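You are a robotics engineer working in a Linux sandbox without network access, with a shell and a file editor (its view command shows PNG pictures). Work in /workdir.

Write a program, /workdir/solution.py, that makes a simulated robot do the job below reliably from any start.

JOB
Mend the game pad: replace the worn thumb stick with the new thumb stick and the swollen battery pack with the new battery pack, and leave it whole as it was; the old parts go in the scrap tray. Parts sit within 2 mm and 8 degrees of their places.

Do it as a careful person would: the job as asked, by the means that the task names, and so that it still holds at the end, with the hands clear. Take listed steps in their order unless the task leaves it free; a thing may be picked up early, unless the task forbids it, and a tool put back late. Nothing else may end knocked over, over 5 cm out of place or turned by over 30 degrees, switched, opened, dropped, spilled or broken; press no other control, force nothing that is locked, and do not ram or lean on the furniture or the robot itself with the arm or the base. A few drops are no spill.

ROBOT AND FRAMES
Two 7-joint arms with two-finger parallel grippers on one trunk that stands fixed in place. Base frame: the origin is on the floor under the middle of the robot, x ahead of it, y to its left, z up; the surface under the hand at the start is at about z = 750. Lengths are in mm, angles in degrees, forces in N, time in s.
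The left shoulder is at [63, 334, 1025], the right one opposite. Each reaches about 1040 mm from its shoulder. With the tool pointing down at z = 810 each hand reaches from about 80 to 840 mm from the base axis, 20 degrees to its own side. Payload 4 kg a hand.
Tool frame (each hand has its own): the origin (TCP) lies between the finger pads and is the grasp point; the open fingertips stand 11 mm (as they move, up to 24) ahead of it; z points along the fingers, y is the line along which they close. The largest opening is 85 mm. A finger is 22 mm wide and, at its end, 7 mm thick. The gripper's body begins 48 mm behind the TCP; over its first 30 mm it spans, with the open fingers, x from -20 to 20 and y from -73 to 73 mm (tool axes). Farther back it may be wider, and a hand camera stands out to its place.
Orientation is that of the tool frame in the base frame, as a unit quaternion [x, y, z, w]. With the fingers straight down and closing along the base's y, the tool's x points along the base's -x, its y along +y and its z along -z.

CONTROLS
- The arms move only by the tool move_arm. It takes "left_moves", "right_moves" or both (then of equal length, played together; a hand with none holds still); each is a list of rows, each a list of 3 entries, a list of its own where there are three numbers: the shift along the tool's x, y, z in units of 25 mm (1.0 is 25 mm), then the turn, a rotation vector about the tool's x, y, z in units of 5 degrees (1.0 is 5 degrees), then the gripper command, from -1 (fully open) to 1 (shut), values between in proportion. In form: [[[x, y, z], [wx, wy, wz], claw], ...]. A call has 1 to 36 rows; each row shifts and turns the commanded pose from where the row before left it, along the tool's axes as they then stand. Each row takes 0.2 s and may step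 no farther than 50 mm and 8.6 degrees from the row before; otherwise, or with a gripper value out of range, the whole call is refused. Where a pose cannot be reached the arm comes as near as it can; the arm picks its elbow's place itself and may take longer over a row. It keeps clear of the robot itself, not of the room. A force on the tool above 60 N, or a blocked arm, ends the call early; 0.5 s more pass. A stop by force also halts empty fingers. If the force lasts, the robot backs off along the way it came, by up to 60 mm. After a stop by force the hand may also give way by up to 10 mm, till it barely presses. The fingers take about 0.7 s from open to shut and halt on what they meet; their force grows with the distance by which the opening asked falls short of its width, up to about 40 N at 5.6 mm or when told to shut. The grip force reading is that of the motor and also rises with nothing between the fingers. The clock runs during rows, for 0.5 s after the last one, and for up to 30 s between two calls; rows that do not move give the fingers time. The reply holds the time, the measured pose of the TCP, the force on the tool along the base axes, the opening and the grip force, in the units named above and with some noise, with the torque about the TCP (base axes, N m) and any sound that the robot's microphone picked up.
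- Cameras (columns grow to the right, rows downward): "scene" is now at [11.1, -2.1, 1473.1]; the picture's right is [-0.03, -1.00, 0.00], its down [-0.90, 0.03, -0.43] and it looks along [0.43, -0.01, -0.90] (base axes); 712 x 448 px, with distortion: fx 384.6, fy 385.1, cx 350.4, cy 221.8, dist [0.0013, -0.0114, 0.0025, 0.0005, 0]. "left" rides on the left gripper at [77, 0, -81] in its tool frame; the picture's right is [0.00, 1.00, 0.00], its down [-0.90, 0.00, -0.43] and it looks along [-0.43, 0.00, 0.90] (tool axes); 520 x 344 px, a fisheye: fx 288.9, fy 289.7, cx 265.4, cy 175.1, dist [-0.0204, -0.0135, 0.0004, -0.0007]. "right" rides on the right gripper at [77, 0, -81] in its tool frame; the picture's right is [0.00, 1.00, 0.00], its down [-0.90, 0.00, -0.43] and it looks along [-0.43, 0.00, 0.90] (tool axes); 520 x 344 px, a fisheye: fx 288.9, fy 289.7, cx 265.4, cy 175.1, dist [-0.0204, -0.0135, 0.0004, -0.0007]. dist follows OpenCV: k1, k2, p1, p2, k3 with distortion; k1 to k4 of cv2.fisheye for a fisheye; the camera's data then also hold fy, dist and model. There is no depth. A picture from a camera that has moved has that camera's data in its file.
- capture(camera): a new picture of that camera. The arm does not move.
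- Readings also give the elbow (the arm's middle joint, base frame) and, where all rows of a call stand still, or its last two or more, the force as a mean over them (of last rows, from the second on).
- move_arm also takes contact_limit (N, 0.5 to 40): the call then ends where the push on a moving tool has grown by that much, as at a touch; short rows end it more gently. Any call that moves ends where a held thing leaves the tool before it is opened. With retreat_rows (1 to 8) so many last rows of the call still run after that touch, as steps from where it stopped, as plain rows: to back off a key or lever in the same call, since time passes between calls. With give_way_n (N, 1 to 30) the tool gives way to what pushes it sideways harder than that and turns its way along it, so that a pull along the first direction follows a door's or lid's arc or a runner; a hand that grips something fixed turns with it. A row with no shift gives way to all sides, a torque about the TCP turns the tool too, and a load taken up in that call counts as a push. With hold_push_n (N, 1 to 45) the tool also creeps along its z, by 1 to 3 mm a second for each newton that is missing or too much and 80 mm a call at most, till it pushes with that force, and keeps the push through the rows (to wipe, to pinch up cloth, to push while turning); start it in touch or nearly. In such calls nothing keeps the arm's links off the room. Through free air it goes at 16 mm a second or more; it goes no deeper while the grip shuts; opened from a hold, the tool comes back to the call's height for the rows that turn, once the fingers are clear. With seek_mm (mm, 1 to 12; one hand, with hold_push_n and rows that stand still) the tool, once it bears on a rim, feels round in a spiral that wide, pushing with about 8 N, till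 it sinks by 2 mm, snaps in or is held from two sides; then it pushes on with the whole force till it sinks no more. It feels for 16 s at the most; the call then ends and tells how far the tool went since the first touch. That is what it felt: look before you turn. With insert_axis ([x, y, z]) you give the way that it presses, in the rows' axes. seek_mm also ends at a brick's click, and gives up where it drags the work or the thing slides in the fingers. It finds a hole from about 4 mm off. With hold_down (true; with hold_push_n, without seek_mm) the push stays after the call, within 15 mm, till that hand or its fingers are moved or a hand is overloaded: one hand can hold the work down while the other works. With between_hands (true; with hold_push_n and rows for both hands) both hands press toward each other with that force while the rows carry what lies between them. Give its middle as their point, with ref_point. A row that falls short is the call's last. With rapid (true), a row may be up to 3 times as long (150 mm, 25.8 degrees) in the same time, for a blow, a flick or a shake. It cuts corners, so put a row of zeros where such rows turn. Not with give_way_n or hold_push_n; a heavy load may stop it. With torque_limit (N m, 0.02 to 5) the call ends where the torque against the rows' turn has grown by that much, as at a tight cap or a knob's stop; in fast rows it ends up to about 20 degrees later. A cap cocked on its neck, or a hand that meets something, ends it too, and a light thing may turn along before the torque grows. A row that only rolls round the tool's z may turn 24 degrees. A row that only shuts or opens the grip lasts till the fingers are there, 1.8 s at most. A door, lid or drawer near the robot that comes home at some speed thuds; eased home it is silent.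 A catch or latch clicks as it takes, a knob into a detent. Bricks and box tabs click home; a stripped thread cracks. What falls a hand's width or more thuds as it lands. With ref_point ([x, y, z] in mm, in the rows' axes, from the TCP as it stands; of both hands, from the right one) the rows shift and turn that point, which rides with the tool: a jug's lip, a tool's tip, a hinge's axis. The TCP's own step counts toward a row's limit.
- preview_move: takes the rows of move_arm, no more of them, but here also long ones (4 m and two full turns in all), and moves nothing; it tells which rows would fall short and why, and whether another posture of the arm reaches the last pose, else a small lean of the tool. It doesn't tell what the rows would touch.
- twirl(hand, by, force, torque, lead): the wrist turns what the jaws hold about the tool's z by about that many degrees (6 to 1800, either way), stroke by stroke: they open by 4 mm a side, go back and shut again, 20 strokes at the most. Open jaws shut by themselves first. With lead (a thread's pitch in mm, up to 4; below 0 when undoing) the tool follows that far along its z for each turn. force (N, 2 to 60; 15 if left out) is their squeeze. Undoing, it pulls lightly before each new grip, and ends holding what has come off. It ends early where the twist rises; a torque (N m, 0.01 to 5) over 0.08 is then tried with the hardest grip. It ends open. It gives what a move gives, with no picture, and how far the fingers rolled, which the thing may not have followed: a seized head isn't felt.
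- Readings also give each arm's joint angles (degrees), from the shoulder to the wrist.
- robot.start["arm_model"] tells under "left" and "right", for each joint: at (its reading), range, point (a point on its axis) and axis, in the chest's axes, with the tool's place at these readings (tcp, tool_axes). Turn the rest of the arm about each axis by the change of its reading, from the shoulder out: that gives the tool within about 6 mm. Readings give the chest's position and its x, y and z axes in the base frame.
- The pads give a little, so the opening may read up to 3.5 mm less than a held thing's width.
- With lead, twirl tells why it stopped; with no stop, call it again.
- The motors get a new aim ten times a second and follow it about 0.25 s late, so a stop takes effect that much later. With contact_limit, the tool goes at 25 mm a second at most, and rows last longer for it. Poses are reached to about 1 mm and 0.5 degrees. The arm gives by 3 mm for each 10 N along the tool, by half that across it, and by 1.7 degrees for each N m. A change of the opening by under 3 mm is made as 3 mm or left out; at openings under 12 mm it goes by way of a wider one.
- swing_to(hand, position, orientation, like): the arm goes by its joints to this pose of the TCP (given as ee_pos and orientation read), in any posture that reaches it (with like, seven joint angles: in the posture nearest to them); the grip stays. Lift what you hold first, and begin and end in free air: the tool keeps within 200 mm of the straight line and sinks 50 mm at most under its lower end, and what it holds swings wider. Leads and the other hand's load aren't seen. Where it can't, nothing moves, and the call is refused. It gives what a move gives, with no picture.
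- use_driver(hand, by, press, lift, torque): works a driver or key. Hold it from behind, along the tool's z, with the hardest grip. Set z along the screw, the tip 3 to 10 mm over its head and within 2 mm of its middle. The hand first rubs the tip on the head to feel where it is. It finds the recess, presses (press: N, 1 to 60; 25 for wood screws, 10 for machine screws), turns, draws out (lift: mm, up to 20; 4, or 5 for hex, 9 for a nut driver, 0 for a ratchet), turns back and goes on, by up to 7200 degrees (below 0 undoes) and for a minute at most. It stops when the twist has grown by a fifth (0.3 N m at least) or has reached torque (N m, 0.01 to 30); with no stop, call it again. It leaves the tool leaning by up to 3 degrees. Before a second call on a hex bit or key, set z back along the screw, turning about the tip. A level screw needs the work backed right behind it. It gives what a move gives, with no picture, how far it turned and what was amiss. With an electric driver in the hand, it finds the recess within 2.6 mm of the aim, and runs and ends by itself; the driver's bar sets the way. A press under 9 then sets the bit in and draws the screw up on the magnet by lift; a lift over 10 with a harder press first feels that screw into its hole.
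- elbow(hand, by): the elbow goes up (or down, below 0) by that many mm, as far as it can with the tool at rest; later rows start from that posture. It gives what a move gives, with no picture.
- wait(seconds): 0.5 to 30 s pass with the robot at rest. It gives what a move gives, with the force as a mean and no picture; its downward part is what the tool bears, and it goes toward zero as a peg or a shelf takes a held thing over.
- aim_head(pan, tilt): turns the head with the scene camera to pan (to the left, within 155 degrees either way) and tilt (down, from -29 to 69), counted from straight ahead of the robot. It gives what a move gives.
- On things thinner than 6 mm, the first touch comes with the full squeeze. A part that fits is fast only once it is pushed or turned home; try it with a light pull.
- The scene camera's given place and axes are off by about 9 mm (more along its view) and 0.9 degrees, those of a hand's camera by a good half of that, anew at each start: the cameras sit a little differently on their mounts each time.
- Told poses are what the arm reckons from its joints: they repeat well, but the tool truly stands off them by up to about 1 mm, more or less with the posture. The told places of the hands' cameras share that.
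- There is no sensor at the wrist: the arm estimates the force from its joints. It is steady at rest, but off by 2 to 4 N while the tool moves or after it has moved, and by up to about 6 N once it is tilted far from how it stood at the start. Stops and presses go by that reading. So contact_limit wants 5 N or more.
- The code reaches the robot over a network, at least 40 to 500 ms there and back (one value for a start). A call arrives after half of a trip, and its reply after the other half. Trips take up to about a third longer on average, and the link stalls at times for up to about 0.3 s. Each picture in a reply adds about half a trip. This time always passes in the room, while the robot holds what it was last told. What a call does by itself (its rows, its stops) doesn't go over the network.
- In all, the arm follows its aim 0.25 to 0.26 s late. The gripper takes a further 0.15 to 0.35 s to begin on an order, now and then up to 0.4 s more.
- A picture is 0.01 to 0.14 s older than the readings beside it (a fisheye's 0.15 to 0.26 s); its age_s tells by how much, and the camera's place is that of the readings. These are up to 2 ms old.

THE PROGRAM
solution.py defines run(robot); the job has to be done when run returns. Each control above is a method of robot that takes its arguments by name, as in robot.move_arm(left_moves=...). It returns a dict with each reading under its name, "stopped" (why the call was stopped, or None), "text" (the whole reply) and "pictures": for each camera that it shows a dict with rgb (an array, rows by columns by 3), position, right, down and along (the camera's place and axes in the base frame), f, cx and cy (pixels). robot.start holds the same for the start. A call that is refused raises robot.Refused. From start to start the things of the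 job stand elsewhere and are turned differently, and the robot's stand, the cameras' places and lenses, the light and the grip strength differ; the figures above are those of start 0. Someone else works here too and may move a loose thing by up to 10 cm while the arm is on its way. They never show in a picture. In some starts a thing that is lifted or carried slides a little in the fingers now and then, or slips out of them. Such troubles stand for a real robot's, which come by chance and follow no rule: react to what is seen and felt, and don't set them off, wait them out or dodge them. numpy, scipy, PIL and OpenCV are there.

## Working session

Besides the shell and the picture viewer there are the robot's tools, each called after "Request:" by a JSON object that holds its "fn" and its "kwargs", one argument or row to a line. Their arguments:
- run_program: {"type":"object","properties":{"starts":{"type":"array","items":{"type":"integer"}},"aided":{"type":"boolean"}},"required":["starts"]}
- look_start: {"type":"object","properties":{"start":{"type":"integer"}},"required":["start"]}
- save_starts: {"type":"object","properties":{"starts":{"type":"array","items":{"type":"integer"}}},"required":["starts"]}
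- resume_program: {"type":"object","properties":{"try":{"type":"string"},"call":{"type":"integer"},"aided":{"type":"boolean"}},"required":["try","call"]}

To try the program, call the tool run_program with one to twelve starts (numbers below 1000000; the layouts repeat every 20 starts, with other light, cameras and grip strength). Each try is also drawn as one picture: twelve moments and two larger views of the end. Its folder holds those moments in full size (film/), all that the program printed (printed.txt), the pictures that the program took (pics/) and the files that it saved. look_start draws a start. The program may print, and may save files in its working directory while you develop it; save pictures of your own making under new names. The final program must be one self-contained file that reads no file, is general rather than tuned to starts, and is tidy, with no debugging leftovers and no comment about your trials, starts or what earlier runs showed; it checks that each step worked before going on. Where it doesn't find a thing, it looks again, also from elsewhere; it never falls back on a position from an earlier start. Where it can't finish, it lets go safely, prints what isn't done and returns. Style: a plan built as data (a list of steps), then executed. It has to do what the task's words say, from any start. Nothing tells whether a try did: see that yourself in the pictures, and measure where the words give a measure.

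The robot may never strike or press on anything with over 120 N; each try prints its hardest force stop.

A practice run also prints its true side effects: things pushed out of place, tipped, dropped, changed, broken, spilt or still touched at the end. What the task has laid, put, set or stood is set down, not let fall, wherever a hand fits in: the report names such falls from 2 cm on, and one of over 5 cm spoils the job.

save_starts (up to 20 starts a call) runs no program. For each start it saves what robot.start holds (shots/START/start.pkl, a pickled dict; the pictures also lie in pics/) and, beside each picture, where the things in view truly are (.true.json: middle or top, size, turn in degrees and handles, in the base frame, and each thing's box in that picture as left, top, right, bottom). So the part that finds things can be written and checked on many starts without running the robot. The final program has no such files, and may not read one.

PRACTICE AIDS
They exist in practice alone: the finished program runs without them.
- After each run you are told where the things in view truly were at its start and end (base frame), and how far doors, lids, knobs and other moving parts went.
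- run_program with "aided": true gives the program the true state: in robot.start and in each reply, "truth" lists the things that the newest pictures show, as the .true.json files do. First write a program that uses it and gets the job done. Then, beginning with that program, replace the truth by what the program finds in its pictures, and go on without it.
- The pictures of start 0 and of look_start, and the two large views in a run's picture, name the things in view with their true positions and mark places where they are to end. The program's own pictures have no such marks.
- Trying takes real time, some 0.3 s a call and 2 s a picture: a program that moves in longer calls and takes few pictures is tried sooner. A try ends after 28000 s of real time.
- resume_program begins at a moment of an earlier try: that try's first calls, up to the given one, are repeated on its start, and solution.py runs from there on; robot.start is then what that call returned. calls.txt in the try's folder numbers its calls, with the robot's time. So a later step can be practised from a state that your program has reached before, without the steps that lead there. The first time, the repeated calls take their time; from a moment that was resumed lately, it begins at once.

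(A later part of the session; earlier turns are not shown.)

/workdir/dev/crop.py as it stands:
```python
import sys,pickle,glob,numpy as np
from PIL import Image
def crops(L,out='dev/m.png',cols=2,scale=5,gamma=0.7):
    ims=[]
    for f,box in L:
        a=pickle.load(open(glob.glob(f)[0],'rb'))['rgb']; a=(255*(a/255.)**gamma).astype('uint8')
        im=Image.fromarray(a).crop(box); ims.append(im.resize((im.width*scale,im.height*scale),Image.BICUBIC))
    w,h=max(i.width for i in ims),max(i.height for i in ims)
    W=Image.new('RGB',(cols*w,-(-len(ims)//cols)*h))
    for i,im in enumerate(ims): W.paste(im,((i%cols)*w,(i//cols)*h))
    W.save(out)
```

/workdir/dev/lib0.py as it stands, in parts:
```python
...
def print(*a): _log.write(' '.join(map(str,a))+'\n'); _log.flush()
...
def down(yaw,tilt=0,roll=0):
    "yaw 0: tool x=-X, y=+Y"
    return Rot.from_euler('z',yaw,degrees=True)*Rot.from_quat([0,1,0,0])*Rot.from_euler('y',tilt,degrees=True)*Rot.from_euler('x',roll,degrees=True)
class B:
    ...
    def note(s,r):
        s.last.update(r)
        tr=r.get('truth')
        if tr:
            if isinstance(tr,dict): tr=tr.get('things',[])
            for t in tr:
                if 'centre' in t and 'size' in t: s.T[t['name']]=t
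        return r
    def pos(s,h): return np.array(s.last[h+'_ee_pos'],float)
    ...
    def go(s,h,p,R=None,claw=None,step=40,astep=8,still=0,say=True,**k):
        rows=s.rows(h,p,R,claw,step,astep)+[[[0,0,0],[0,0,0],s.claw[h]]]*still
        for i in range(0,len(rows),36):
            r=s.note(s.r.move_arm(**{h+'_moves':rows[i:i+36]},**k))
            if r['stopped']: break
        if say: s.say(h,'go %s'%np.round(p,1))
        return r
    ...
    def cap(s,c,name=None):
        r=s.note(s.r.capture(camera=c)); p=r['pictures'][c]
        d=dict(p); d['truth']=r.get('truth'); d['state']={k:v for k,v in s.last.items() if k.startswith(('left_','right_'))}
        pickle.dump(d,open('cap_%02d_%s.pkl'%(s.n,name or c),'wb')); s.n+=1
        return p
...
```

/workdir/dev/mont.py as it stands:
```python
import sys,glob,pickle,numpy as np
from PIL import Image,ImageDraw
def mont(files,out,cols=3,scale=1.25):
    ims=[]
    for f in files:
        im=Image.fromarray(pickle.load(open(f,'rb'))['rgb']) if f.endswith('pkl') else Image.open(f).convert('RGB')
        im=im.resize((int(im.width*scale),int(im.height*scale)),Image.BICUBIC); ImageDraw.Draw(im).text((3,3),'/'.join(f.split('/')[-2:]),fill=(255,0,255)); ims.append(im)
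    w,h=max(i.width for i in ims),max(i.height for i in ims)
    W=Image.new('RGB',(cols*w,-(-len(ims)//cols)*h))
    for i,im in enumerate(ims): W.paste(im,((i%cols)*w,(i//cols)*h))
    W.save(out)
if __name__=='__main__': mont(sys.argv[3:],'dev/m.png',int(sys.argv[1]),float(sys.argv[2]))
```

Request:
{"fn": "resume_program", "kwargs": {
  "try": "006_start0",
  "call": 54,
  "aided": true
}}

```text
start 0: the program ran to its end; ended at 223 s after 91 calls; force stops 0; side effects: none; picture: runs/008_start0/film.png
truly, at the start (base frame, mm): game pad body middle [394.0, 47.0, 759.0], turned -64.0 degrees; battery pack middle [284.0, 225.0, 754.0], turned 107.0 degrees; thumb stick middle [393.0, 262.0, 763.0], turned -17.0 degrees; face shell middle [394.0, 47.0, 772.0], turned -64.0 degrees; worn thumb stick middle [375.0, 84.0, 777.0], turned -64.0 degrees; scrap tray top [350.0, -155.0, 754.0], turned -90.0 degrees; heating plate plug middle [555.0, -130.0, 783.0], turned 90.0 degrees; toothbrush middle [545.0, 360.0, 758.0], turned 94.0 degrees; cleaning sponge middle [550.0, 500.0, 761.0]; scrap tray middle [350.0, -155.0, 764.0], turned -90.0 degrees; spare battery middle [630.0, 355.0, 752.0], turned 85.0 degrees; spare battery middle [635.0, 480.0, 752.0], turned 94.0 degrees; small plastic cup middle [648.0, 550.0, 770.0], turned 90.0 degrees; heating plate cord middle [662.0, -65.0, 762.0]; alcohol pad tin middle [555.0, 595.0, 757.0], turned 90.0 degrees; lid middle [638.0, 677.0, 860.0], turned -90.0 degrees
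truly, at the end (base frame, mm): game pad body middle [394.0, 47.0, 759.0], turned -64.0 degrees; battery pack middle [284.0, 225.0, 754.0], turned 107.0 degrees; thumb stick middle [393.0, 262.0, 763.0], turned -17.0 degrees; battery clamp middle [470.0, 110.0, 756.0], turned -64.0 degrees; face shell middle [286.0, 74.0, 759.0], turned -74.0 degrees; worn thumb stick middle [460.0, 179.0, 763.0], turned -64.0 degrees; swollen battery pack middle [400.0, 190.0, 755.0], turned -64.0 degrees; scrap tray top [350.0, -155.0, 754.0], turned -90.0 degrees; heating plate plug middle [555.0, -130.0, 783.0], turned 90.0 degrees; scrap tray middle [350.0, -155.0, 764.0], turned -90.0 degrees; heating plate middle [640.0, 150.0, 790.0], turned 90.0 degrees; heating plate cord middle [662.0, -65.0, 762.0]; toothbrush middle [545.0, 360.0, 758.0], turned 94.0 degrees; spare battery middle [630.0, 355.0, 752.0], turned 85.0 degrees
```

```bash
cd /workdir; sed -E 's/ M \[[^]]*\]//; s/stop None//; s/stopped in row.*/STOP/; s/\[176.0, 58.0, 18.0\]//; s/\.0\b//g' runs/008_start0/log.txt | cut -c1-160 | head -104; python3 -c "
import sys; sys.path.insert(0,'dev')
from crop import *
r='runs/008_start0/cap_'
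crops([(r+'14*',(130,105,370,245)),(r+'15*',(130,105,370,245)),(r+'05*',(150,140,390,280)),(r+'06*',(0,100,240,240))],scale=3)"
```

```text
left go [376.1  83.7 850. ] t 83.1 pos [375.7, 84.3, 849.8] F [1.2, -1.3, 1.1] w 80 g 0  []
right go [431.8 -30.4 871.8] t 85.9 pos [431.8, -32.3, 872] F [1.5, -0.8, 2] w 0 g 29.1  []
   err [-0.6  0.7  0.7] [ 0.13 -0.02 -0.05]
   err [ 0.3  0.5 -0.6] [ 0.13 -0.02 -0.05]
   err [ 0.2 -0.6 -0.3] [-0.41 -0.25  0.03]
   err [-0.5  0.7  0.6] [ 0.13 -0.02 -0.05]
right go [432.  -30.8 776.2] t 96 pos [431.5, -30.8, 786.2] F [0.9, -1.6, 3.3] w 0 g 28.9 stop STOP
right still {'hold_push_n': 35, 'hold_down': True, 'insert_axis': [0, 0.42261826174069944, 0.9063077870366498]} t 98.5 pos [431.6, -30.9, 785.9] F [-5.5, -7.1, 
left grip 36 t 100.7 pos [374.6, 83.9, 849.5] F [1.1, -0.3, 0.6] w 36 g 0.1  []
left go [376.1  83.7 830. ] t 101.7 pos [375.9, 84.7, 830.8] F [1.2, 0.3, -0.3] w 36 g 0.1  []
   err [ 0.9 -0.6 -0.8] [-0.06 -0.1   0.01]
   err [-0.4 -0.3  0.3] [-0.06 -0.1   0.01]
   err [-0.4 -0.3  0.3] [-0.06 -0.1   0.01]
   err [ 0.2  0.9 -0.5] [-0.06 -0.1   0.01]
left grip 0 t 111.8 pos [376.4, 83.5, 792.4] F [0.7, 0, -0.1] w 22 g 40.1  ['heard: pop']
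left go [376.4  83.5 794.9] t 113.7 pos [376.3, 83.7, 794.3] F [-0.4, -0.5, -1.8] w 22 g 39.9  []
     game pad body [394, 47, 759]  -64 0 [750, 768]
     worn thumb stick [376, 84, 778] [22, 22, 27] -64 0 [765, 792]
left go [376.3  83.7 796.8] t 115.5 pos [377, 83.1, 797.4] F [1.6, 0.4, -0.8] w 22 g 39.6  []
     game pad body [394, 47, 759]  -64 0 [750, 768]
     worn thumb stick [377, 83, 781] [22, 22, 27] -64 1 [768, 795]
left go [377.   83.1 799.9] t 117.4 pos [376.3, 83.1, 799.1] F [1, 0.3, -0.3] w 22 g 39.8  []
     game pad body [394, 47, 759]  -64 0 [750, 768]
     worn thumb stick [376, 83, 783] [22, 22, 27] -64 1 [770, 797]
left go [376.3  83.1 801.6] t 119.2 pos [376.8, 83.3, 801.3] F [0.5, 0.5, -0.7] w 22 g 40.1  []
     game pad body [394, 47, 759]  -64 0 [750, 768]
     worn thumb stick [376, 83, 786] [22, 22, 27] -64 0 [772, 799]
left go [376.8  83.3 803.8] t 121 pos [376.4, 83.2, 804.3] F [0.9, -0.2, -1] w 22 g 39.5  []
     game pad body [394, 47, 759]  -64 0 [750, 768]
     worn thumb stick [376, 83, 788] [22, 22, 27] -64 0 [775, 802]
left go [376.1  83.7 830. ] t 122.8 pos [375.8, 83.4, 830] F [1.7, -0.1, 0.1] w 22 g 39.7  []
left go [460 180 830] t 125.9 pos [460.5, 180.3, 829.3] F [0.4, -0.1, -1.1] w 22 g 39.7  []
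left go [460 180 785] t 127.4 pos [459.4, 180.1, 785] F [1.8, -0.8, 0] w 22 g 40.2  []
left go [460 180 770] t 129.4 pos [460.4, 179.6, 779.5] F [0.9, -0.2, -0.2] w 22 g 39.7 stop STOP
left grip 46 t 130.8 pos [460.4, 180.2, 779] F [1, -0.3, -0.1] w 45.6 g 0  []
left go [460 180 830] t 132.8 pos [460, 180.2, 830.7] F [1.4, -0.9, 0.1] w 46 g 0.1  []
left grip 48 t 134.8 pos [460.2, 180, 830.2] F [1.6, -0.9, 0.1] w 48.8 g 0  []
left go [399.3  36.  830. ] t 136.4 pos [399.8, 35.8, 830.1] F [2.1, -1, -0.7] w 48.8 g 0.1  []
   err [-0.3 -0.  -0.2] [0.12 0.19 0.01]
   err [-0.  -0.3  0.2] [ 0.39 -0.24  0.01]
   err [ 0.2  0.7 -0.5] [-0.32 -0.07  0.01]
   err [-0.2 -0.   0.3] [0.12 0.19 0.01]
left grip 0 t 147.1 pos [399.6, 36.4, 792.1] F [1.5, 0.2, -1.2] w 35.6 g 39.3  []
left go [399.6  36.4 794.6] t 148.9 pos [399.5, 36, 794.6] F [2.1, 0.5, 0.5] w 35.6 g 39.3  ['heard: pop']
     game pad body [394, 47, 759]  -64 0 [750, 768]
     battery clamp [399, 36, 771] [14, 36, 11] -64 0 [765, 777]
left go [399.5  36.  797.1] t 150.8 pos [399.5, 35.7, 796.8] F [0.9, 0.1, -0.1] w 35.6 g 39.7  []
     game pad body [394, 47, 759]  -64 0 [750, 768]
     battery clamp [399, 36, 773] [14, 36, 11] -64 1 [768, 779]
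left go [399.5  35.7 799.3] t 152.6 pos [399.6, 35.6, 798.9] F [0.4, 0.1, -1.3] w 35.6 g 39  []
     game pad body [394, 47, 759]  -64 0 [750, 768]
     battery clamp [399, 36, 776] [14, 36, 11] -64 0 [770, 781]
left go [399.6  35.6 801.4] t 154.3 pos [399.8, 35.6, 801.7] F [0.5, 0.3, -2] w 35.6 g 39.6  []
     game pad body [394, 47, 759]  -64 0 [750, 768]
     battery clamp [399, 36, 778] [14, 36, 11] -64 0 [772, 784]
left go [399.8  35.6 804.2] t 156.2 pos [399.2, 35.5, 803.8] F [1.1, -0.4, -1.3] w 35.6 g 39  []
     game pad body [394, 47, 759]  -64 0 [750, 768]
     battery clamp [399, 36, 780] [14, 36, 11] -64 0 [775, 786]
left go [399.3  36.  830. ] t 157.9 pos [400.1, 36.3, 830.5] F [0.9, -1, -1.6] w 35.6 g 39  []
left go [470 110 830] t 160.8 pos [469.7, 109.7, 830.1] F [0.7, -1.4, 0.6] w 35.6 g 39.2  []
left go [470 110 785] t 162.3 pos [470.8, 109.6, 784.8] F [1.5, -0.8, 0.1] w 35.6 g 39.3  []
left go [470 110 770] t 164.4 pos [470, 110.1, 779] F [1.3, -1.2, -0.3] w 35.6 g 38.6 stop STOP
left grip 58 t 165.9 pos [469.7, 110, 778.5] F [0.9, -1.3, -0.4] w 58 g 0  []
left go [470 110 830] t 167.6 pos [469.9, 109.7, 830.1] F [2.3, -0.5, -1.9] w 58 g 0.1  []
left grip 42 t 169.5 pos [470, 110.4, 830.7] F [1.7, -0.8, -1.4] w 42 g 0  []
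left go [399.3  36.  830. ] t 171.7 pos [400.7, 36.3, 829.6] F [0.3, 0, -1.1] w 42 g 0  []
   err [-0.6  0.1 -0.1] [-0.06 -0.1   0.01]
   err [-0.4 -0.2  0.4] [0.28 0.23 0.01]
   err [-0.3 -0.2 -0.1] [-0.22 -0.13  0.01]
   err [ 0.4  0.5 -0.6] [0.32 0.07 0.01]
left grip 0 t 182.5 pos [399.7, 35.5, 792.9] F [1.6, -1, 1.2] w 28 g 39.6  []
left go [399.7  35.5 795.4] t 184.3 pos [399.2, 35.5, 795] F [2, -1.4, -0.6] w 28 g 39.9  []
     game pad body [394, 47, 759]  -64 0 [750, 768]
     swollen battery pack [399, 36, 770] [44, 28, 9] -64 0 [765, 775]
left go [399.2  35.5 797.5] t 186.1 pos [399.2, 35.5, 797.2] F [1.8, -1.9, -0.3] w 28 g 39.9  []
     game pad body [394, 47, 759]  -64 0 [750, 768]
     swollen battery pack [398, 36, 772] [44, 28, 9] -64 1 [767, 777]
left go [399.2  35.5 799.7] t 187.9 pos [399.3, 36.3, 799.5] F [1.2, -1.4, -0.8] w 28 g 39.8  []
     game pad body [394, 47, 759]  -64 0 [750, 768]
     swollen battery pack [399, 37, 774] [44, 28, 9] -64 1 [770, 779]
left go [399.3  36.3 802. ] t 189.7 pos [399.2, 36.1, 802.1] F [0.7, -0.7, 0] w 28 g 40.1  []
     game pad body [394, 47, 759]  -64 0 [750, 768]
     swollen battery pack [399, 37, 777] [44, 28, 9] -64 0 [772, 781]
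left go [399.2  36.1 804.6] t 191.5 pos [399.3, 35.8, 804.6] F [1.8, -0.2, -0.9] w 28 g 39.9  []
     game pad body [394, 47, 759]  -64 0 [750, 768]
     swollen battery pack [399, 36, 779] [44, 28, 9] -64 1 [775, 784]
left go [399.3  36.  830. ] t 193.1 pos [399.6, 35.4, 830] F [-0.2, -0.8, -0.9] w 28 g 40  []
left go [400 190 830] t 196.6 pos [400.1, 189.7, 829.9] F [1, -1.7, -0.3] w 28 g 39.7  []
left go [400 190 785] t 198 pos [399.9, 190.5, 784.6] F [0.4, 0.3, -0.3] w 28 g 40.4  []
left go [400 190 770] t 199.7 pos [400, 190, 779.9] F [1.7, 0, -0.8] w 28 g 39.7 stop STOP
left grip 52 t 201.3 pos [400.4, 189.8, 779.8] F [1.4, 0.1, -1.2] w 52 g 0.1  []
left go [400 190 830] t 202.9 pos [399.5, 190, 830.1] F [0.6, -0.2, -1.1] w 52 g 0.2  []
left grip 85 t 205 pos [400, 190, 830.1] F [1, 0, -1.3] w 85.2 g 0.1  []
left go [403.5  27.6 838.9] t 207 pos [403.2, 27.6, 837.8] F [1, -0.6, 0.9] w 85.2 g 0.1  []
     game pad body [394, 47, 759]  -64 0 [750, 768]
     face shell [286, 74, 759] [136, 58, 17] -74 0 [750, 767]
     worn thumb stick [460, 179, 763] [22, 22, 27] -64 0 [750, 777]
     thumb stick [393, 262, 763] [22, 22, 27] -17 0 [750, 777]
     battery pack [284, 225, 754] [44, 28, 9] 107 0 [750, 759]
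     swollen battery pack [400, 190, 755] [44, 28, 9] -64 0 [750, 759]
     battery clamp [470, 110, 756] [14, 36, 11] -64 0 [750, 761]
left go [395.7  43.4 805.9] t 209 pos [396.8, 43.8, 806.5] F [1.6, 0, 0.2] w 85.2 g 0  []
right go [431.9 -30.3 845.9] t 210.7 pos [431.6, -30.7, 830.3] F [1, -0.8, 0.3] w 0 g 28.6  []
right go [ 461.6 -230.7  930.3] t 212.7 pos [461.9, -230.3, 931.2] F [0.6, 0.4, -0.3] w 0 g 29.6  []
```

View /workdir/dev/m.png

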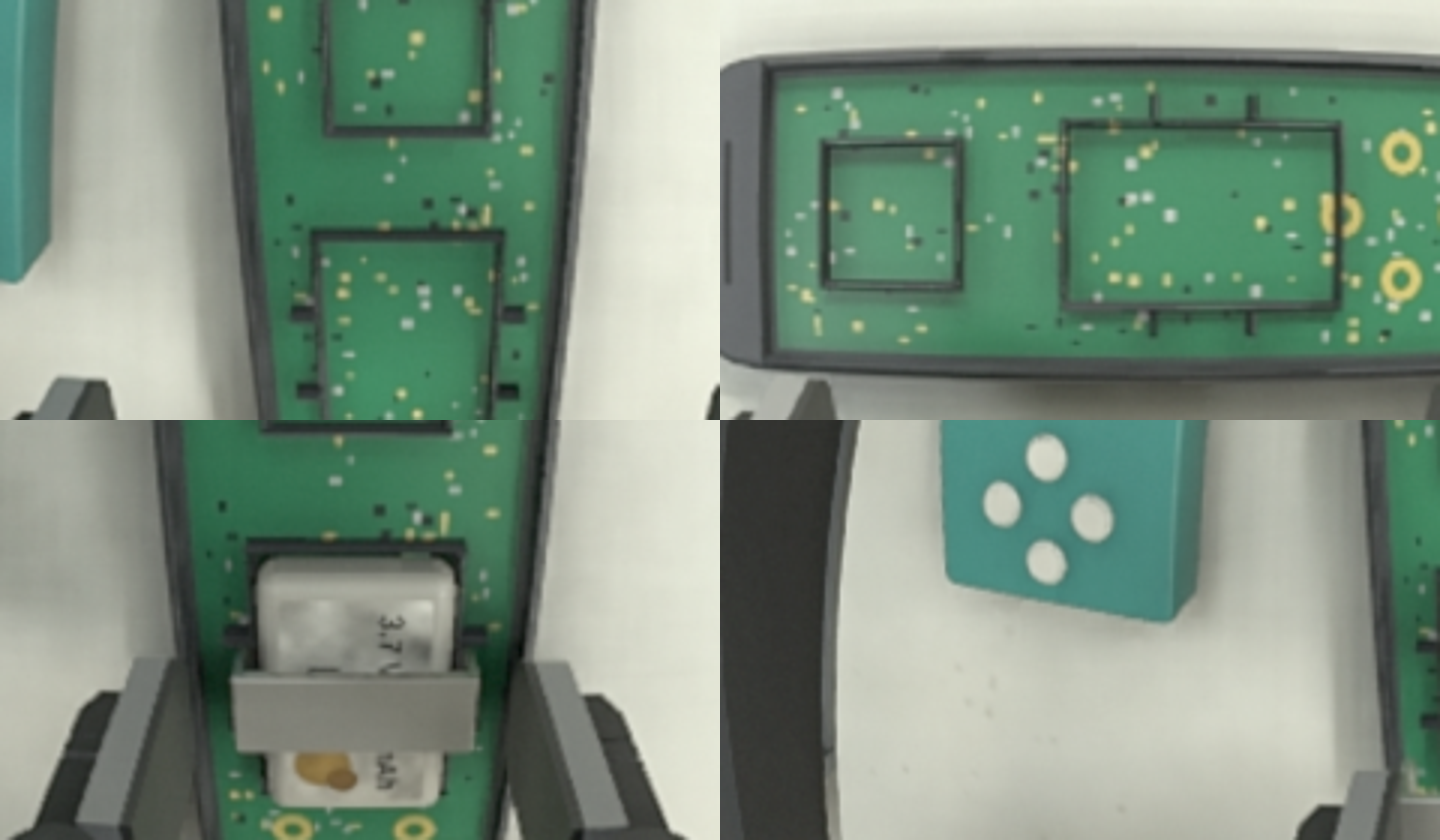

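```bash
cd /workdir; tail -1 runs/008_start0/calls.txt; cat dev/lib0.py > solution.py; cat >> solution.py <<'E'
def run(robot):
    b=B(robot); b.claw={'left':-1,'right':1}
    R=down(-64)
    b.go('left',[394,47,830],R,say=False); p0=b.pos('left')
    def show(t): print(t,b.last['clock'],np.round(R.inv().apply(b.pos('left')-p0),1),b.last['left_orientation'],b.last['left_force'])
    def mv(rows,t): b.note(robot.move_arm(left_moves=[[[v/25 for v in r],[0,0,0],-1] for r in rows])); show(t)
    for i in range(4): b.note(robot.wait(seconds=0.5)); show('wait')
    for i in range(4): mv([[0,0,0]],'still')
    for i in range(8): mv([[0.2,0,0]],'x+.2')
    for i in range(2): b.note(robot.wait(seconds=1)); show('wait')
    for i in range(8): mv([[-0.2,0,0]],'x-.2')
    for i in range(4):
        mv([[0,0,-5]]*2+[[0,0,2]]*5,'updown'); b.note(robot.wait(seconds=1)); show('  wait')
    for i in range(3):
        mv([[0,0,-5]]*1+[[0,0,0.5]]*10,'updown slow'); b.note(robot.wait(seconds=1)); show('  wait')
    for i in range(3):
        mv([[0,20,0]]*2+[[0,-20,0]]*2+[[0,0,0]]*8,'side'); b.note(robot.wait(seconds=1)); show('  wait')
E
```

```text
145 222.7 s move_arm
```

Request:
{"fn": "resume_program", "kwargs": {
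  "try": "008_start0",
  "call": 145
}}

```text
start 0: the program ran to its end; ended at 299 s after 47 calls; force stops 0; side effects: none; picture: runs/009_start0/film.png
truly, at the start (base frame, mm): game pad body middle [394.0, 47.0, 759.0], turned -64.0 degrees; battery pack middle [284.0, 225.0, 754.0], turned 107.0 degrees; thumb stick middle [393.0, 262.0, 763.0], turned -17.0 degrees; face shell middle [394.0, 47.0, 772.0], turned -64.0 degrees; worn thumb stick middle [375.0, 84.0, 777.0], turned -64.0 degrees; scrap tray top [350.0, -155.0, 754.0], turned -90.0 degrees; heating plate plug middle [555.0, -130.0, 783.0], turned 90.0 degrees; toothbrush middle [545.0, 360.0, 758.0], turned 94.0 degrees; cleaning sponge middle [550.0, 500.0, 761.0]; scrap tray middle [350.0, -155.0, 764.0], turned -90.0 degrees; spare battery middle [630.0, 355.0, 752.0], turned 85.0 degrees; spare battery middle [635.0, 480.0, 752.0], turned 94.0 degrees; small plastic cup middle [648.0, 550.0, 770.0], turned 90.0 degrees; heating plate cord middle [662.0, -65.0, 762.0]; alcohol pad tin middle [555.0, 595.0, 757.0], turned 90.0 degrees; lid middle [638.0, 677.0, 860.0], turned -90.0 degrees
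truly, at the end (base frame, mm): game pad body middle [394.0, 47.0, 759.0], turned -64.0 degrees; battery pack middle [284.0, 225.0, 754.0], turned 107.0 degrees; thumb stick middle [393.0, 262.0, 763.0], turned -17.0 degrees; battery clamp middle [470.0, 110.0, 756.0], turned -64.0 degrees; face shell middle [286.0, 74.0, 759.0], turned -74.0 degrees; worn thumb stick middle [461.0, 179.0, 763.0], turned -64.0 degrees; swollen battery pack middle [400.0, 190.0, 755.0], turned -64.0 degrees; scrap tray top [350.0, -155.0, 754.0], turned -90.0 degrees; heating plate plug middle [555.0, -130.0, 783.0], turned 90.0 degrees; scrap tray middle [350.0, -155.0, 764.0], turned -90.0 degrees; heating plate middle [640.0, 150.0, 790.0], turned 90.0 degrees; heating plate cord middle [662.0, -65.0, 762.0]; toothbrush middle [545.0, 360.0, 758.0], turned 94.0 degrees; spare battery middle [630.0, 355.0, 752.0], turned 85.0 degrees
```

```bash
cd /workdir; cat runs/009_start0/log.txt
```

```text
wait 225.1 [-0.1 -0.8 -0.1] [0.532, 0.847, 0.0, -0.001] [0.5, 0.6, 0.2]
wait 226.5 [-0.1 -0.8 -0.1] [0.532, 0.847, 0.0, -0.001] [0.5, 0.7, 0.0]
wait 227.8 [-0.1 -0.8 -0.1] [0.532, 0.847, 0.0, -0.001] [0.5, 0.7, 0.1]
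wait 229.2 [-0.1 -0.8 -0.1] [0.532, 0.847, 0.0, -0.001] [0.6, 0.6, 0.0]
still 230.2 [-0.1 -0.8 -0.1] [0.532, 0.847, 0.0, -0.001] [0.3, 0.7, 0.0]
still 231.1 [-0.1 -0.8 -0.1] [0.532, 0.847, 0.0, -0.001] [0.5, 0.7, 0.0]
still 232.2 [-0.1 -0.8 -0.1] [0.532, 0.847, 0.0, -0.001] [0.4, 0.8, 0.1]
still 233.2 [-0.1 -0.8 -0.1] [0.532, 0.847, 0.0, -0.001] [0.5, 0.7, 0.0]
x+.2 234.2 [-0.1 -0.8 -0.1] [0.532, 0.847, 0.0, -0.001] [0.4, 0.7, 0.2]
x+.2 235.3 [-0.1 -0.8 -0.1] [0.532, 0.847, 0.0, -0.001] [0.5, 0.8, 0.2]
x+.2 236.2 [ 0.8 -0.5 -0.1] [0.532, 0.847, 0.0, -0.001] [0.1, 0.4, -0.1]
x+.2 237.3 [ 0.7 -0.5 -0.1] [0.532, 0.847, 0.0, -0.001] [0.1, 0.5, 0.0]
x+.2 238.3 [ 0.7 -0.5 -0.1] [0.532, 0.847, 0.0, -0.001] [0.1, 0.3, 0.1]
x+.2 239.3 [ 0.7 -0.5 -0.1] [0.532, 0.847, 0.0, -0.001] [0.1, 0.3, -0.1]
x+.2 240.3 [ 0.7 -0.5 -0.1] [0.532, 0.847, 0.0, -0.001] [0.0, 0.3, 0.0]
x+.2 241.3 [1.4 0.  0.1] [0.532, 0.847, 0.0, -0.001] [0.0, 0.0, 0.1]
wait 243.1 [ 1.5 -0.1  0. ] [0.532, 0.847, 0.0, -0.001] [-0.1, 0.0, 0.0]
wait 244.9 [ 1.5 -0.1  0. ] [0.532, 0.847, 0.0, -0.001] [0.0, 0.0, 0.1]
x-.2 245.9 [ 1.5 -0.1  0. ] [0.532, 0.847, 0.0, -0.001] [-0.1, -0.2, 0.2]
x-.2 247.0 [ 0.8 -0.7 -0.1] [0.532, 0.847, 0.0, -0.001] [-0.4, 0.0, 0.2]
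x-.2 248.0 [ 0.9 -0.7  0. ] [0.532, 0.847, 0.0, -0.002] [-0.4, -0.1, 0.0]
x-.2 249.0 [ 0.8 -0.6  0. ] [0.532, 0.847, 0.0, -0.001] [-0.4, 0.0, 0.0]
x-.2 250.0 [ 0.8 -0.6  0. ] [0.532, 0.847, 0.0, -0.001] [-0.4, -0.1, 0.0]
x-.2 251.0 [ 0.8 -0.6  0. ] [0.532, 0.847, 0.0, -0.001] [-0.6, -0.1, 0.1]
x-.2 252.1 [ 0.8 -0.6  0. ] [0.532, 0.847, 0.0, -0.001] [-0.6, -0.2, 0.1]
x-.2 253.1 [-0.2 -1.   0. ] [0.532, 0.847, 0.0, -0.001] [-0.4, -0.5, 0.3]
updown 255.3 [-0.1 -0.7  0.2] [0.532, 0.847, 0.0, -0.001] [0.8, 0.1, -0.1]
  wait 257.1 [-0.1 -0.6  0.1] [0.532, 0.847, 0.0, -0.001] [0.8, 0.2, -0.2]
updown 259.3 [-0.4 -0.3  0.7] [0.532, 0.847, 0.0, -0.002] [1.6, 1.5, -0.4]
  wait 261.1 [-0.3 -0.3  0.6] [0.532, 0.847, 0.0, -0.001] [1.5, 1.5, 0.1]
updown 263.3 [-0.2 -0.2  0.6] [0.532, 0.847, 0.0, -0.002] [0.2, 0.4, 1.3]
  wait 265.1 [-0.2 -0.2  0.4] [0.532, 0.847, 0.0, -0.001] [0.3, 0.2, 1.1]
updown 267.3 [-0.5 -0.6  0.6] [0.532, 0.847, 0.0, -0.002] [0.3, 0.5, 0.8]
  wait 269.1 [-0.6 -0.6  0.3] [0.532, 0.847, 0.0, -0.001] [0.1, 0.5, 0.8]
updown slow 272.1 [ 0.1 -0.4  0.4] [0.532, 0.847, 0.0, -0.002] [-0.9, -0.2, 1.3]
  wait 273.9 [-0.  -0.4  0.2] [0.532, 0.847, 0.0, -0.001] [-0.9, -0.2, 1.4]
updown slow 276.9 [ 0.2 -0.4  0.5] [0.532, 0.847, 0.0, -0.002] [0.1, -0.6, 1.1]
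  wait 278.8 [ 0.1 -0.4  0.4] [0.532, 0.847, 0.0, -0.001] [0.0, -0.5, 1.1]
updown slow 281.8 [ 0.1 -0.5  0. ] [0.532, 0.847, 0.0, -0.002] [0.0, 0.1, 0.2]
  wait 283.6 [ 0.1 -0.4  0. ] [0.532, 0.847, 0.0, -0.001] [0.2, 0.1, 0.2]
side 286.8 [-0.1 -0.8  0.5] [0.532, 0.847, 0.0, -0.002] [2.0, 0.8, -0.1]
  wait 288.6 [-0.1 -0.8  0.4] [0.532, 0.847, 0.0, -0.001] [1.8, 0.7, -0.2]
side 291.8 [ 0.5 -0.3  0.5] [0.532, 0.847, 0.0, -0.001] [1.7, 0.3, 0.4]
  wait 293.6 [ 0.5 -0.3  0.4] [0.532, 0.847, 0.0, -0.001] [2.0, 0.5, 0.5]
side 296.9 [ 0.4 -0.1  0.1] [0.532, 0.847, 0.0, -0.002] [1.0, 0.0, -0.4]
  wait 298.7 [ 0.3 -0.2  0.1] [0.532, 0.847, 0.0, -0.001] [0.9, 0.0, -0.3]
```

```bash
cd /workdir; cat dev/lib0.py > solution.py; cat >> solution.py <<'E'
def run(robot):
    b=B(robot); b.claw={'left':-1,'right':1}
    for pan,tilt in ((-60,35),(-100,35),(70,35)):
        b.note(robot.aim_head(pan=pan,tilt=tilt)); print(b.last['pictures'].keys()); b.cap('scene')
    def look(t,yaw,d,tilt,name):
        R=down(yaw,tilt); p=np.array(t)-d*R.apply([-0.43,0,0.903])-R.apply([77,0,-81])
        b.go('left',p,R,still=4); b.cap('left',name)
    for yaw,tilt,d in ((-64,20,190),(-110,-10,170),(-154,25,150),(-200,0,200),(-244,0,160),(-290,15,170),(-334,-5,150)):
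        look([394,47,765],yaw,d,tilt,'pad')
    for yaw,tilt,d in ((-344,25,150),(-300,-10,170),(-254,20,190),(-210,0,170),(-164,0,140),(-120,25,170),(-74,5,160)):
        look([286,74,765],yaw,d,tilt,'shell')
    b.go('left',b.pos('left')+[0,0,30])
    for yaw,tilt,d in ((-64,0,140),(-154,-15,130),(-200,25,140),(-244,0,140)):
        look([470,110,760],yaw,d,tilt,'clamp')
    b.go('left',b.pos('left')+[0,0,30])
    for yaw,tilt,d in ((-332,-5,135),(-287,-15,135),(-197,-15,135),(-150,25,140),(-107,-15,135),(-62,0,140)):
        look([393,262,763],yaw,d,tilt,'stick')
    for yaw,tilt,d in ((-73,15,140),(-163,0,130),(-253,0,140)):
        look([284,225,758],yaw,d,tilt,'pack')
    b.go('left',[400,100,950],down(-200,20),still=4); b.cap('left','high')
    b.go('left',[400,100,950],down(-90,20),still=4); b.cap('left','high')
E
```

```text
(no output)
```

Request:
{"fn": "resume_program", "kwargs": {
  "try": "008_start0",
  "call": 145,
  "aided": true
}}

```text
start 0: the program ran to its end; ended at 341 s after 66 calls; force stops 0; side effects: none; picture: runs/010_start0/film.png
truly, at the start (base frame, mm): game pad body middle [394.0, 47.0, 759.0], turned -64.0 degrees; battery pack middle [284.0, 225.0, 754.0], turned 107.0 degrees; thumb stick middle [393.0, 262.0, 763.0], turned -17.0 degrees; face shell middle [394.0, 47.0, 772.0], turned -64.0 degrees; worn thumb stick middle [375.0, 84.0, 777.0], turned -64.0 degrees; scrap tray top [350.0, -155.0, 754.0], turned -90.0 degrees; heating plate plug middle [555.0, -130.0, 783.0], turned 90.0 degrees; toothbrush middle [545.0, 360.0, 758.0], turned 94.0 degrees; cleaning sponge middle [550.0, 500.0, 761.0]; scrap tray middle [350.0, -155.0, 764.0], turned -90.0 degrees; spare battery middle [630.0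, 355.0, 752.0], turned 85.0 degrees; spare battery middle [635.0, 480.0, 752.0], turned 94.0 degrees; small plastic cup middle [648.0, 550.0, 770.0], turned 90.0 degrees; heating plate cord middle [662.0, -65.0, 762.0]; alcohol pad tin middle [555.0, 595.0, 757.0], turned 90.0 degrees; lid middle [638.0, 677.0, 860.0], turned -90.0 degrees
truly, at the end (base frame, mm): game pad body middle [394.0, 47.0, 759.0], turned -64.0 degrees; battery pack middle [284.0, 225.0, 754.0], turned 107.0 degrees; thumb stick middle [393.0, 262.0, 763.0], turned -17.0 degrees; battery clamp middle [470.0, 110.0, 756.0], turned -64.0 degrees; face shell middle [286.0, 74.0, 759.0], turned -74.0 degrees; worn thumb stick middle [461.0, 179.0, 763.0], turned -64.0 degrees; swollen battery pack middle [400.0, 190.0, 755.0], turned -64.0 degrees; scrap tray top [350.0, -155.0, 754.0], turned -90.0 degrees; heating plate plug middle [555.0, -130.0, 783.0], turned 90.0 degrees; scrap tray middle [350.0, -155.0, 764.0], turned -90.0 degrees; heating plate middle [640.0, 150.0, 790.0], turned 90.0 degrees; heating plate cord middle [662.0, -65.0, 762.0]; toothbrush middle [545.0, 360.0, 758.0], turned 94.0 degrees; spare battery middle [630.0, 355.0, 752.0], turned 85.0 degrees
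```

```bash
cd /workdir; grep -v 'stop None \[\]' runs/010_start0/log.txt | cut -c1-400; python3 dev/mont.py 3 0.9 runs/010_start0/cap_{00,01,02,17,18,19,22,23,25,28,30,31}*.pkl
```

```text
dict_keys([])
dict_keys([])
dict_keys([])
```

View /workdir/dev/m.png

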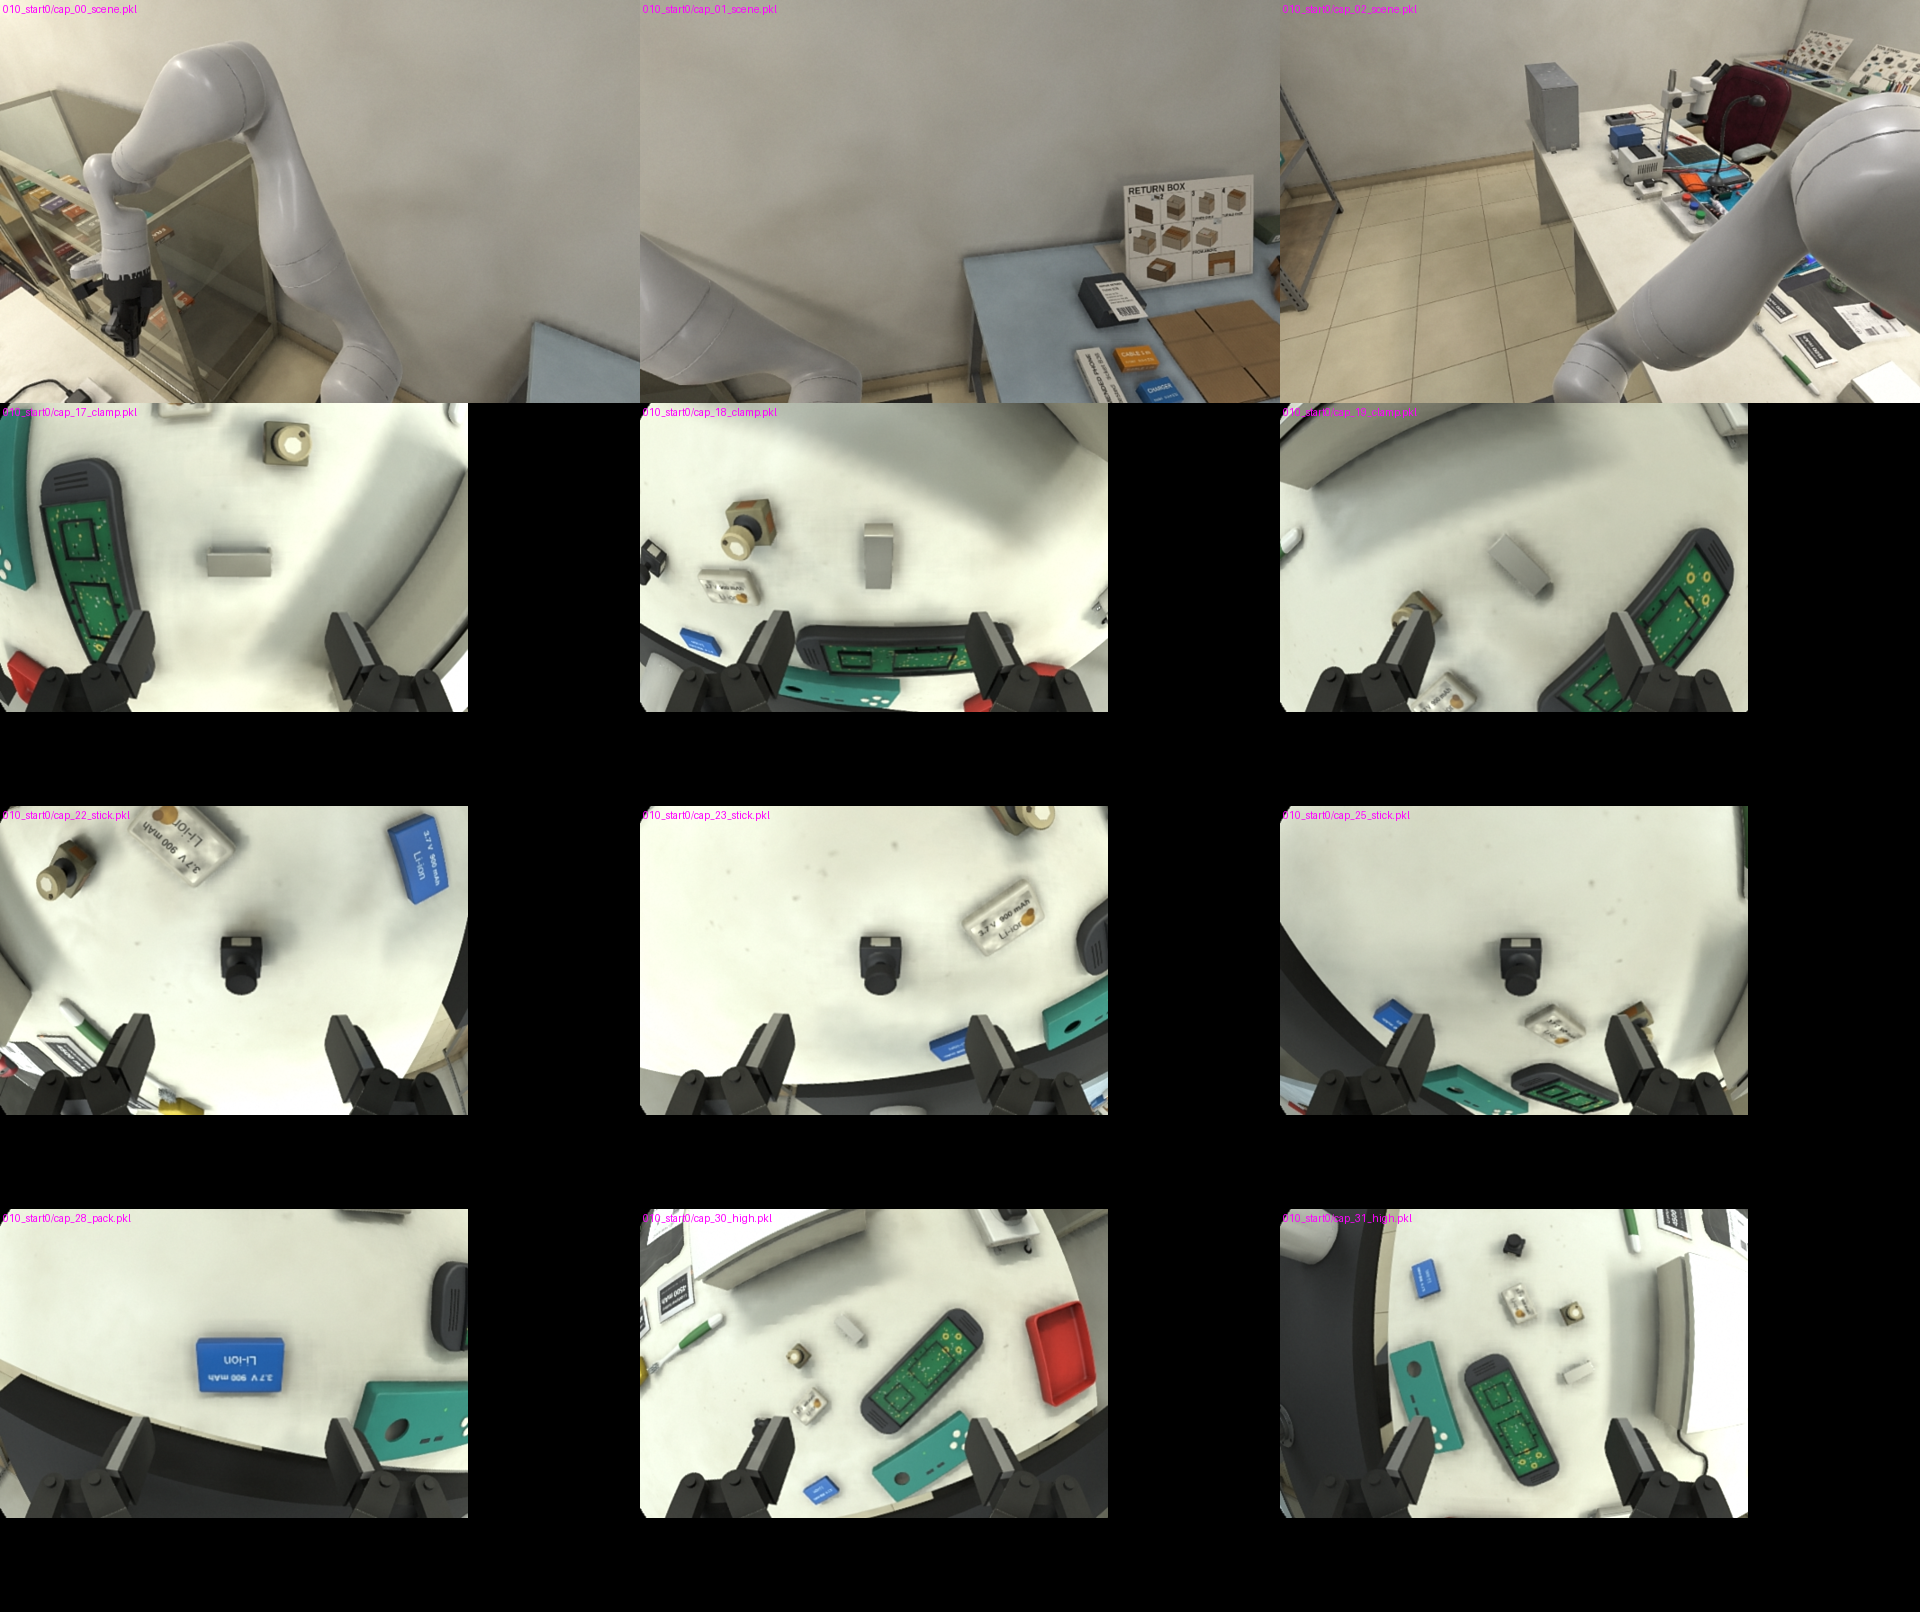

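```bash
cd /workdir
cat > dev/p1_geometry.py <<'E'
# ---------------------------------------------------------------- geometry


def wrap(angle, period=360.0):
    return (angle + period / 2) % period - period / 2


def frame(position=(0, 0, 0), turn=(0, 0, 0)):
    """A 4x4 pose from a position and a rotation vector in degrees."""
    pose = np.eye(4)
    pose[:3, :3] = cv2.Rodrigues(np.radians(np.asarray(turn, float)))[0]
    pose[:3, 3] = position
    return pose


def level(x=0.0, y=0.0, z=0.0, yaw=0.0):
    return frame((x, y, z), (0, 0, yaw))


def apply(pose, points):
    return np.asarray(points, float) @ pose[:3, :3].T + pose[:3, 3]


def turn_of(pose):
    return Rotation.from_matrix(pose[:3, :3]).as_rotvec(degrees=True)


def yaw_of(pose):
    return float(np.degrees(np.arctan2(-pose[0, 1], pose[1, 1])))


def tilt_of(pose):
    return float(np.degrees(np.arccos(np.clip(pose[2, 2], -1, 1))))


def raised(pose, height):
    return level(z=height) @ pose


def distance(a, b):
    """The level distance between two poses."""
    return float(norm(a[:2, 3] - b[:2, 3]))


def block(length, width, bottom, top, corner=0.0, bevel=0.0, x=0.0, y=0.0):
    """The points of a convex block with round corners and a round top edge."""
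    layers = [(0.0, bottom)] + [
        (bevel * (1 - np.cos(a)), top - bevel * (1 - np.sin(a)))
        for a in np.linspace(0, np.pi / 2, 4 if bevel else 1)]
    points = []
    for inset, z in layers:
        inner = max(corner, inset)
        for quarter, (sx, sy) in enumerate([(1, 1), (-1, 1), (-1, -1), (1, -1)]):
            for a in (quarter + np.linspace(0, 1, 7 if corner else 1)) * np.pi / 2:
                points.append([x + sx * (length / 2 - inner) + (inner - inset) * np.cos(a),
                               y + sy * (width / 2 - inner) + (inner - inset) * np.sin(a), z])
    return np.unique(np.round(points, 4), axis=0)


def disc(diameter, bottom, top, **shape):
    return block(diameter, diameter, bottom, top, corner=diameter / 2, **shape)


E
cat > dev/t0.py <<'E'
import numpy as np,cv2,pickle,glob
from numpy.linalg import inv,norm
from scipy.spatial.transform import Rotation
exec(open('dev/p1_geometry.py').read())
def proj(p,P):
    c=(P-p['position'])@np.array([p['right'],p['down'],p['along']]).T
    r=np.hypot(c[...,0],c[...,1]); t=np.arctan2(r,c[...,2]); k=p['dist']; td=t*(1+k[0]*t**2+k[1]*t**4+k[2]*t**6+k[3]*t**8)
    return np.stack([p['f']*td*c[...,0]/r+p['cx'],p['fy']*td*c[...,1]/r+p['cy']],-1).astype('f4')
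out=[]
for f,z in (('runs/003_start0/cap_00*',778),('runs/010_start0/cap_05*',763),('runs/006_start0/cap_07*',773)):
    p=pickle.load(open(glob.glob(f)[0],'rb'))
    X,Y=np.meshgrid(np.arange(-100,100,1/6),np.arange(36,-36,-1/6))
    P=apply(level(394,47,0,-64),np.stack([X,Y,0*X+z],-1)); uv=proj(p,P)
    im=cv2.remap(p['rgb'],uv[...,0],uv[...,1],cv2.INTER_CUBIC); im=(255*(im/255)**.7).astype('u1')
    for x in range(-90,100,10):
        for y in range(-30,40,10): cv2.circle(im,((x+100)*6,(36-y)*6),1 if x or y else 3,(255,0,255),-1)
    out.append(im)
cv2.imwrite('dev/m.png',np.vstack(out)[...,::-1])
def ray(p,u,v): 
    d=np.array(p['along'])+(u-p['cx'])/p['f']*p['right']+(v-p['cy'])/p['f']*p['down']; return p['position'],d/norm(d)
a=pickle.load(open('shots/0/start.pkl','rb'))['pictures']['scene']; b=pickle.load(open('runs/010_start0/cap_00_scene.pkl','rb'))
for p,u,v in ((a,467,232),(a,585,222),(b,278/.9,340/.9),(b,215/.9,402/.9)):
    o,d=ray(p,u,v); print(o-d*o[2]/d[2])
o,d=ray(a,556,12); print([np.round(o+d*(z-o[2])/d[2]) for z in (900,1000,1100)])
E
python3 dev/t0.py
```

```text
[ 656.53027176 -511.91667583    0.        ]
[ 6.87128432e+02 -1.02063263e+03 -2.27373675e-13]
[ 638.99900526 -845.03987095    0.        ]
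[ 702.29057042 -480.07923853    0.        ]
[array([ 794., -488.,  900.]), array([ 657., -403., 1000.]), array([ 521., -318., 1100.])]
```

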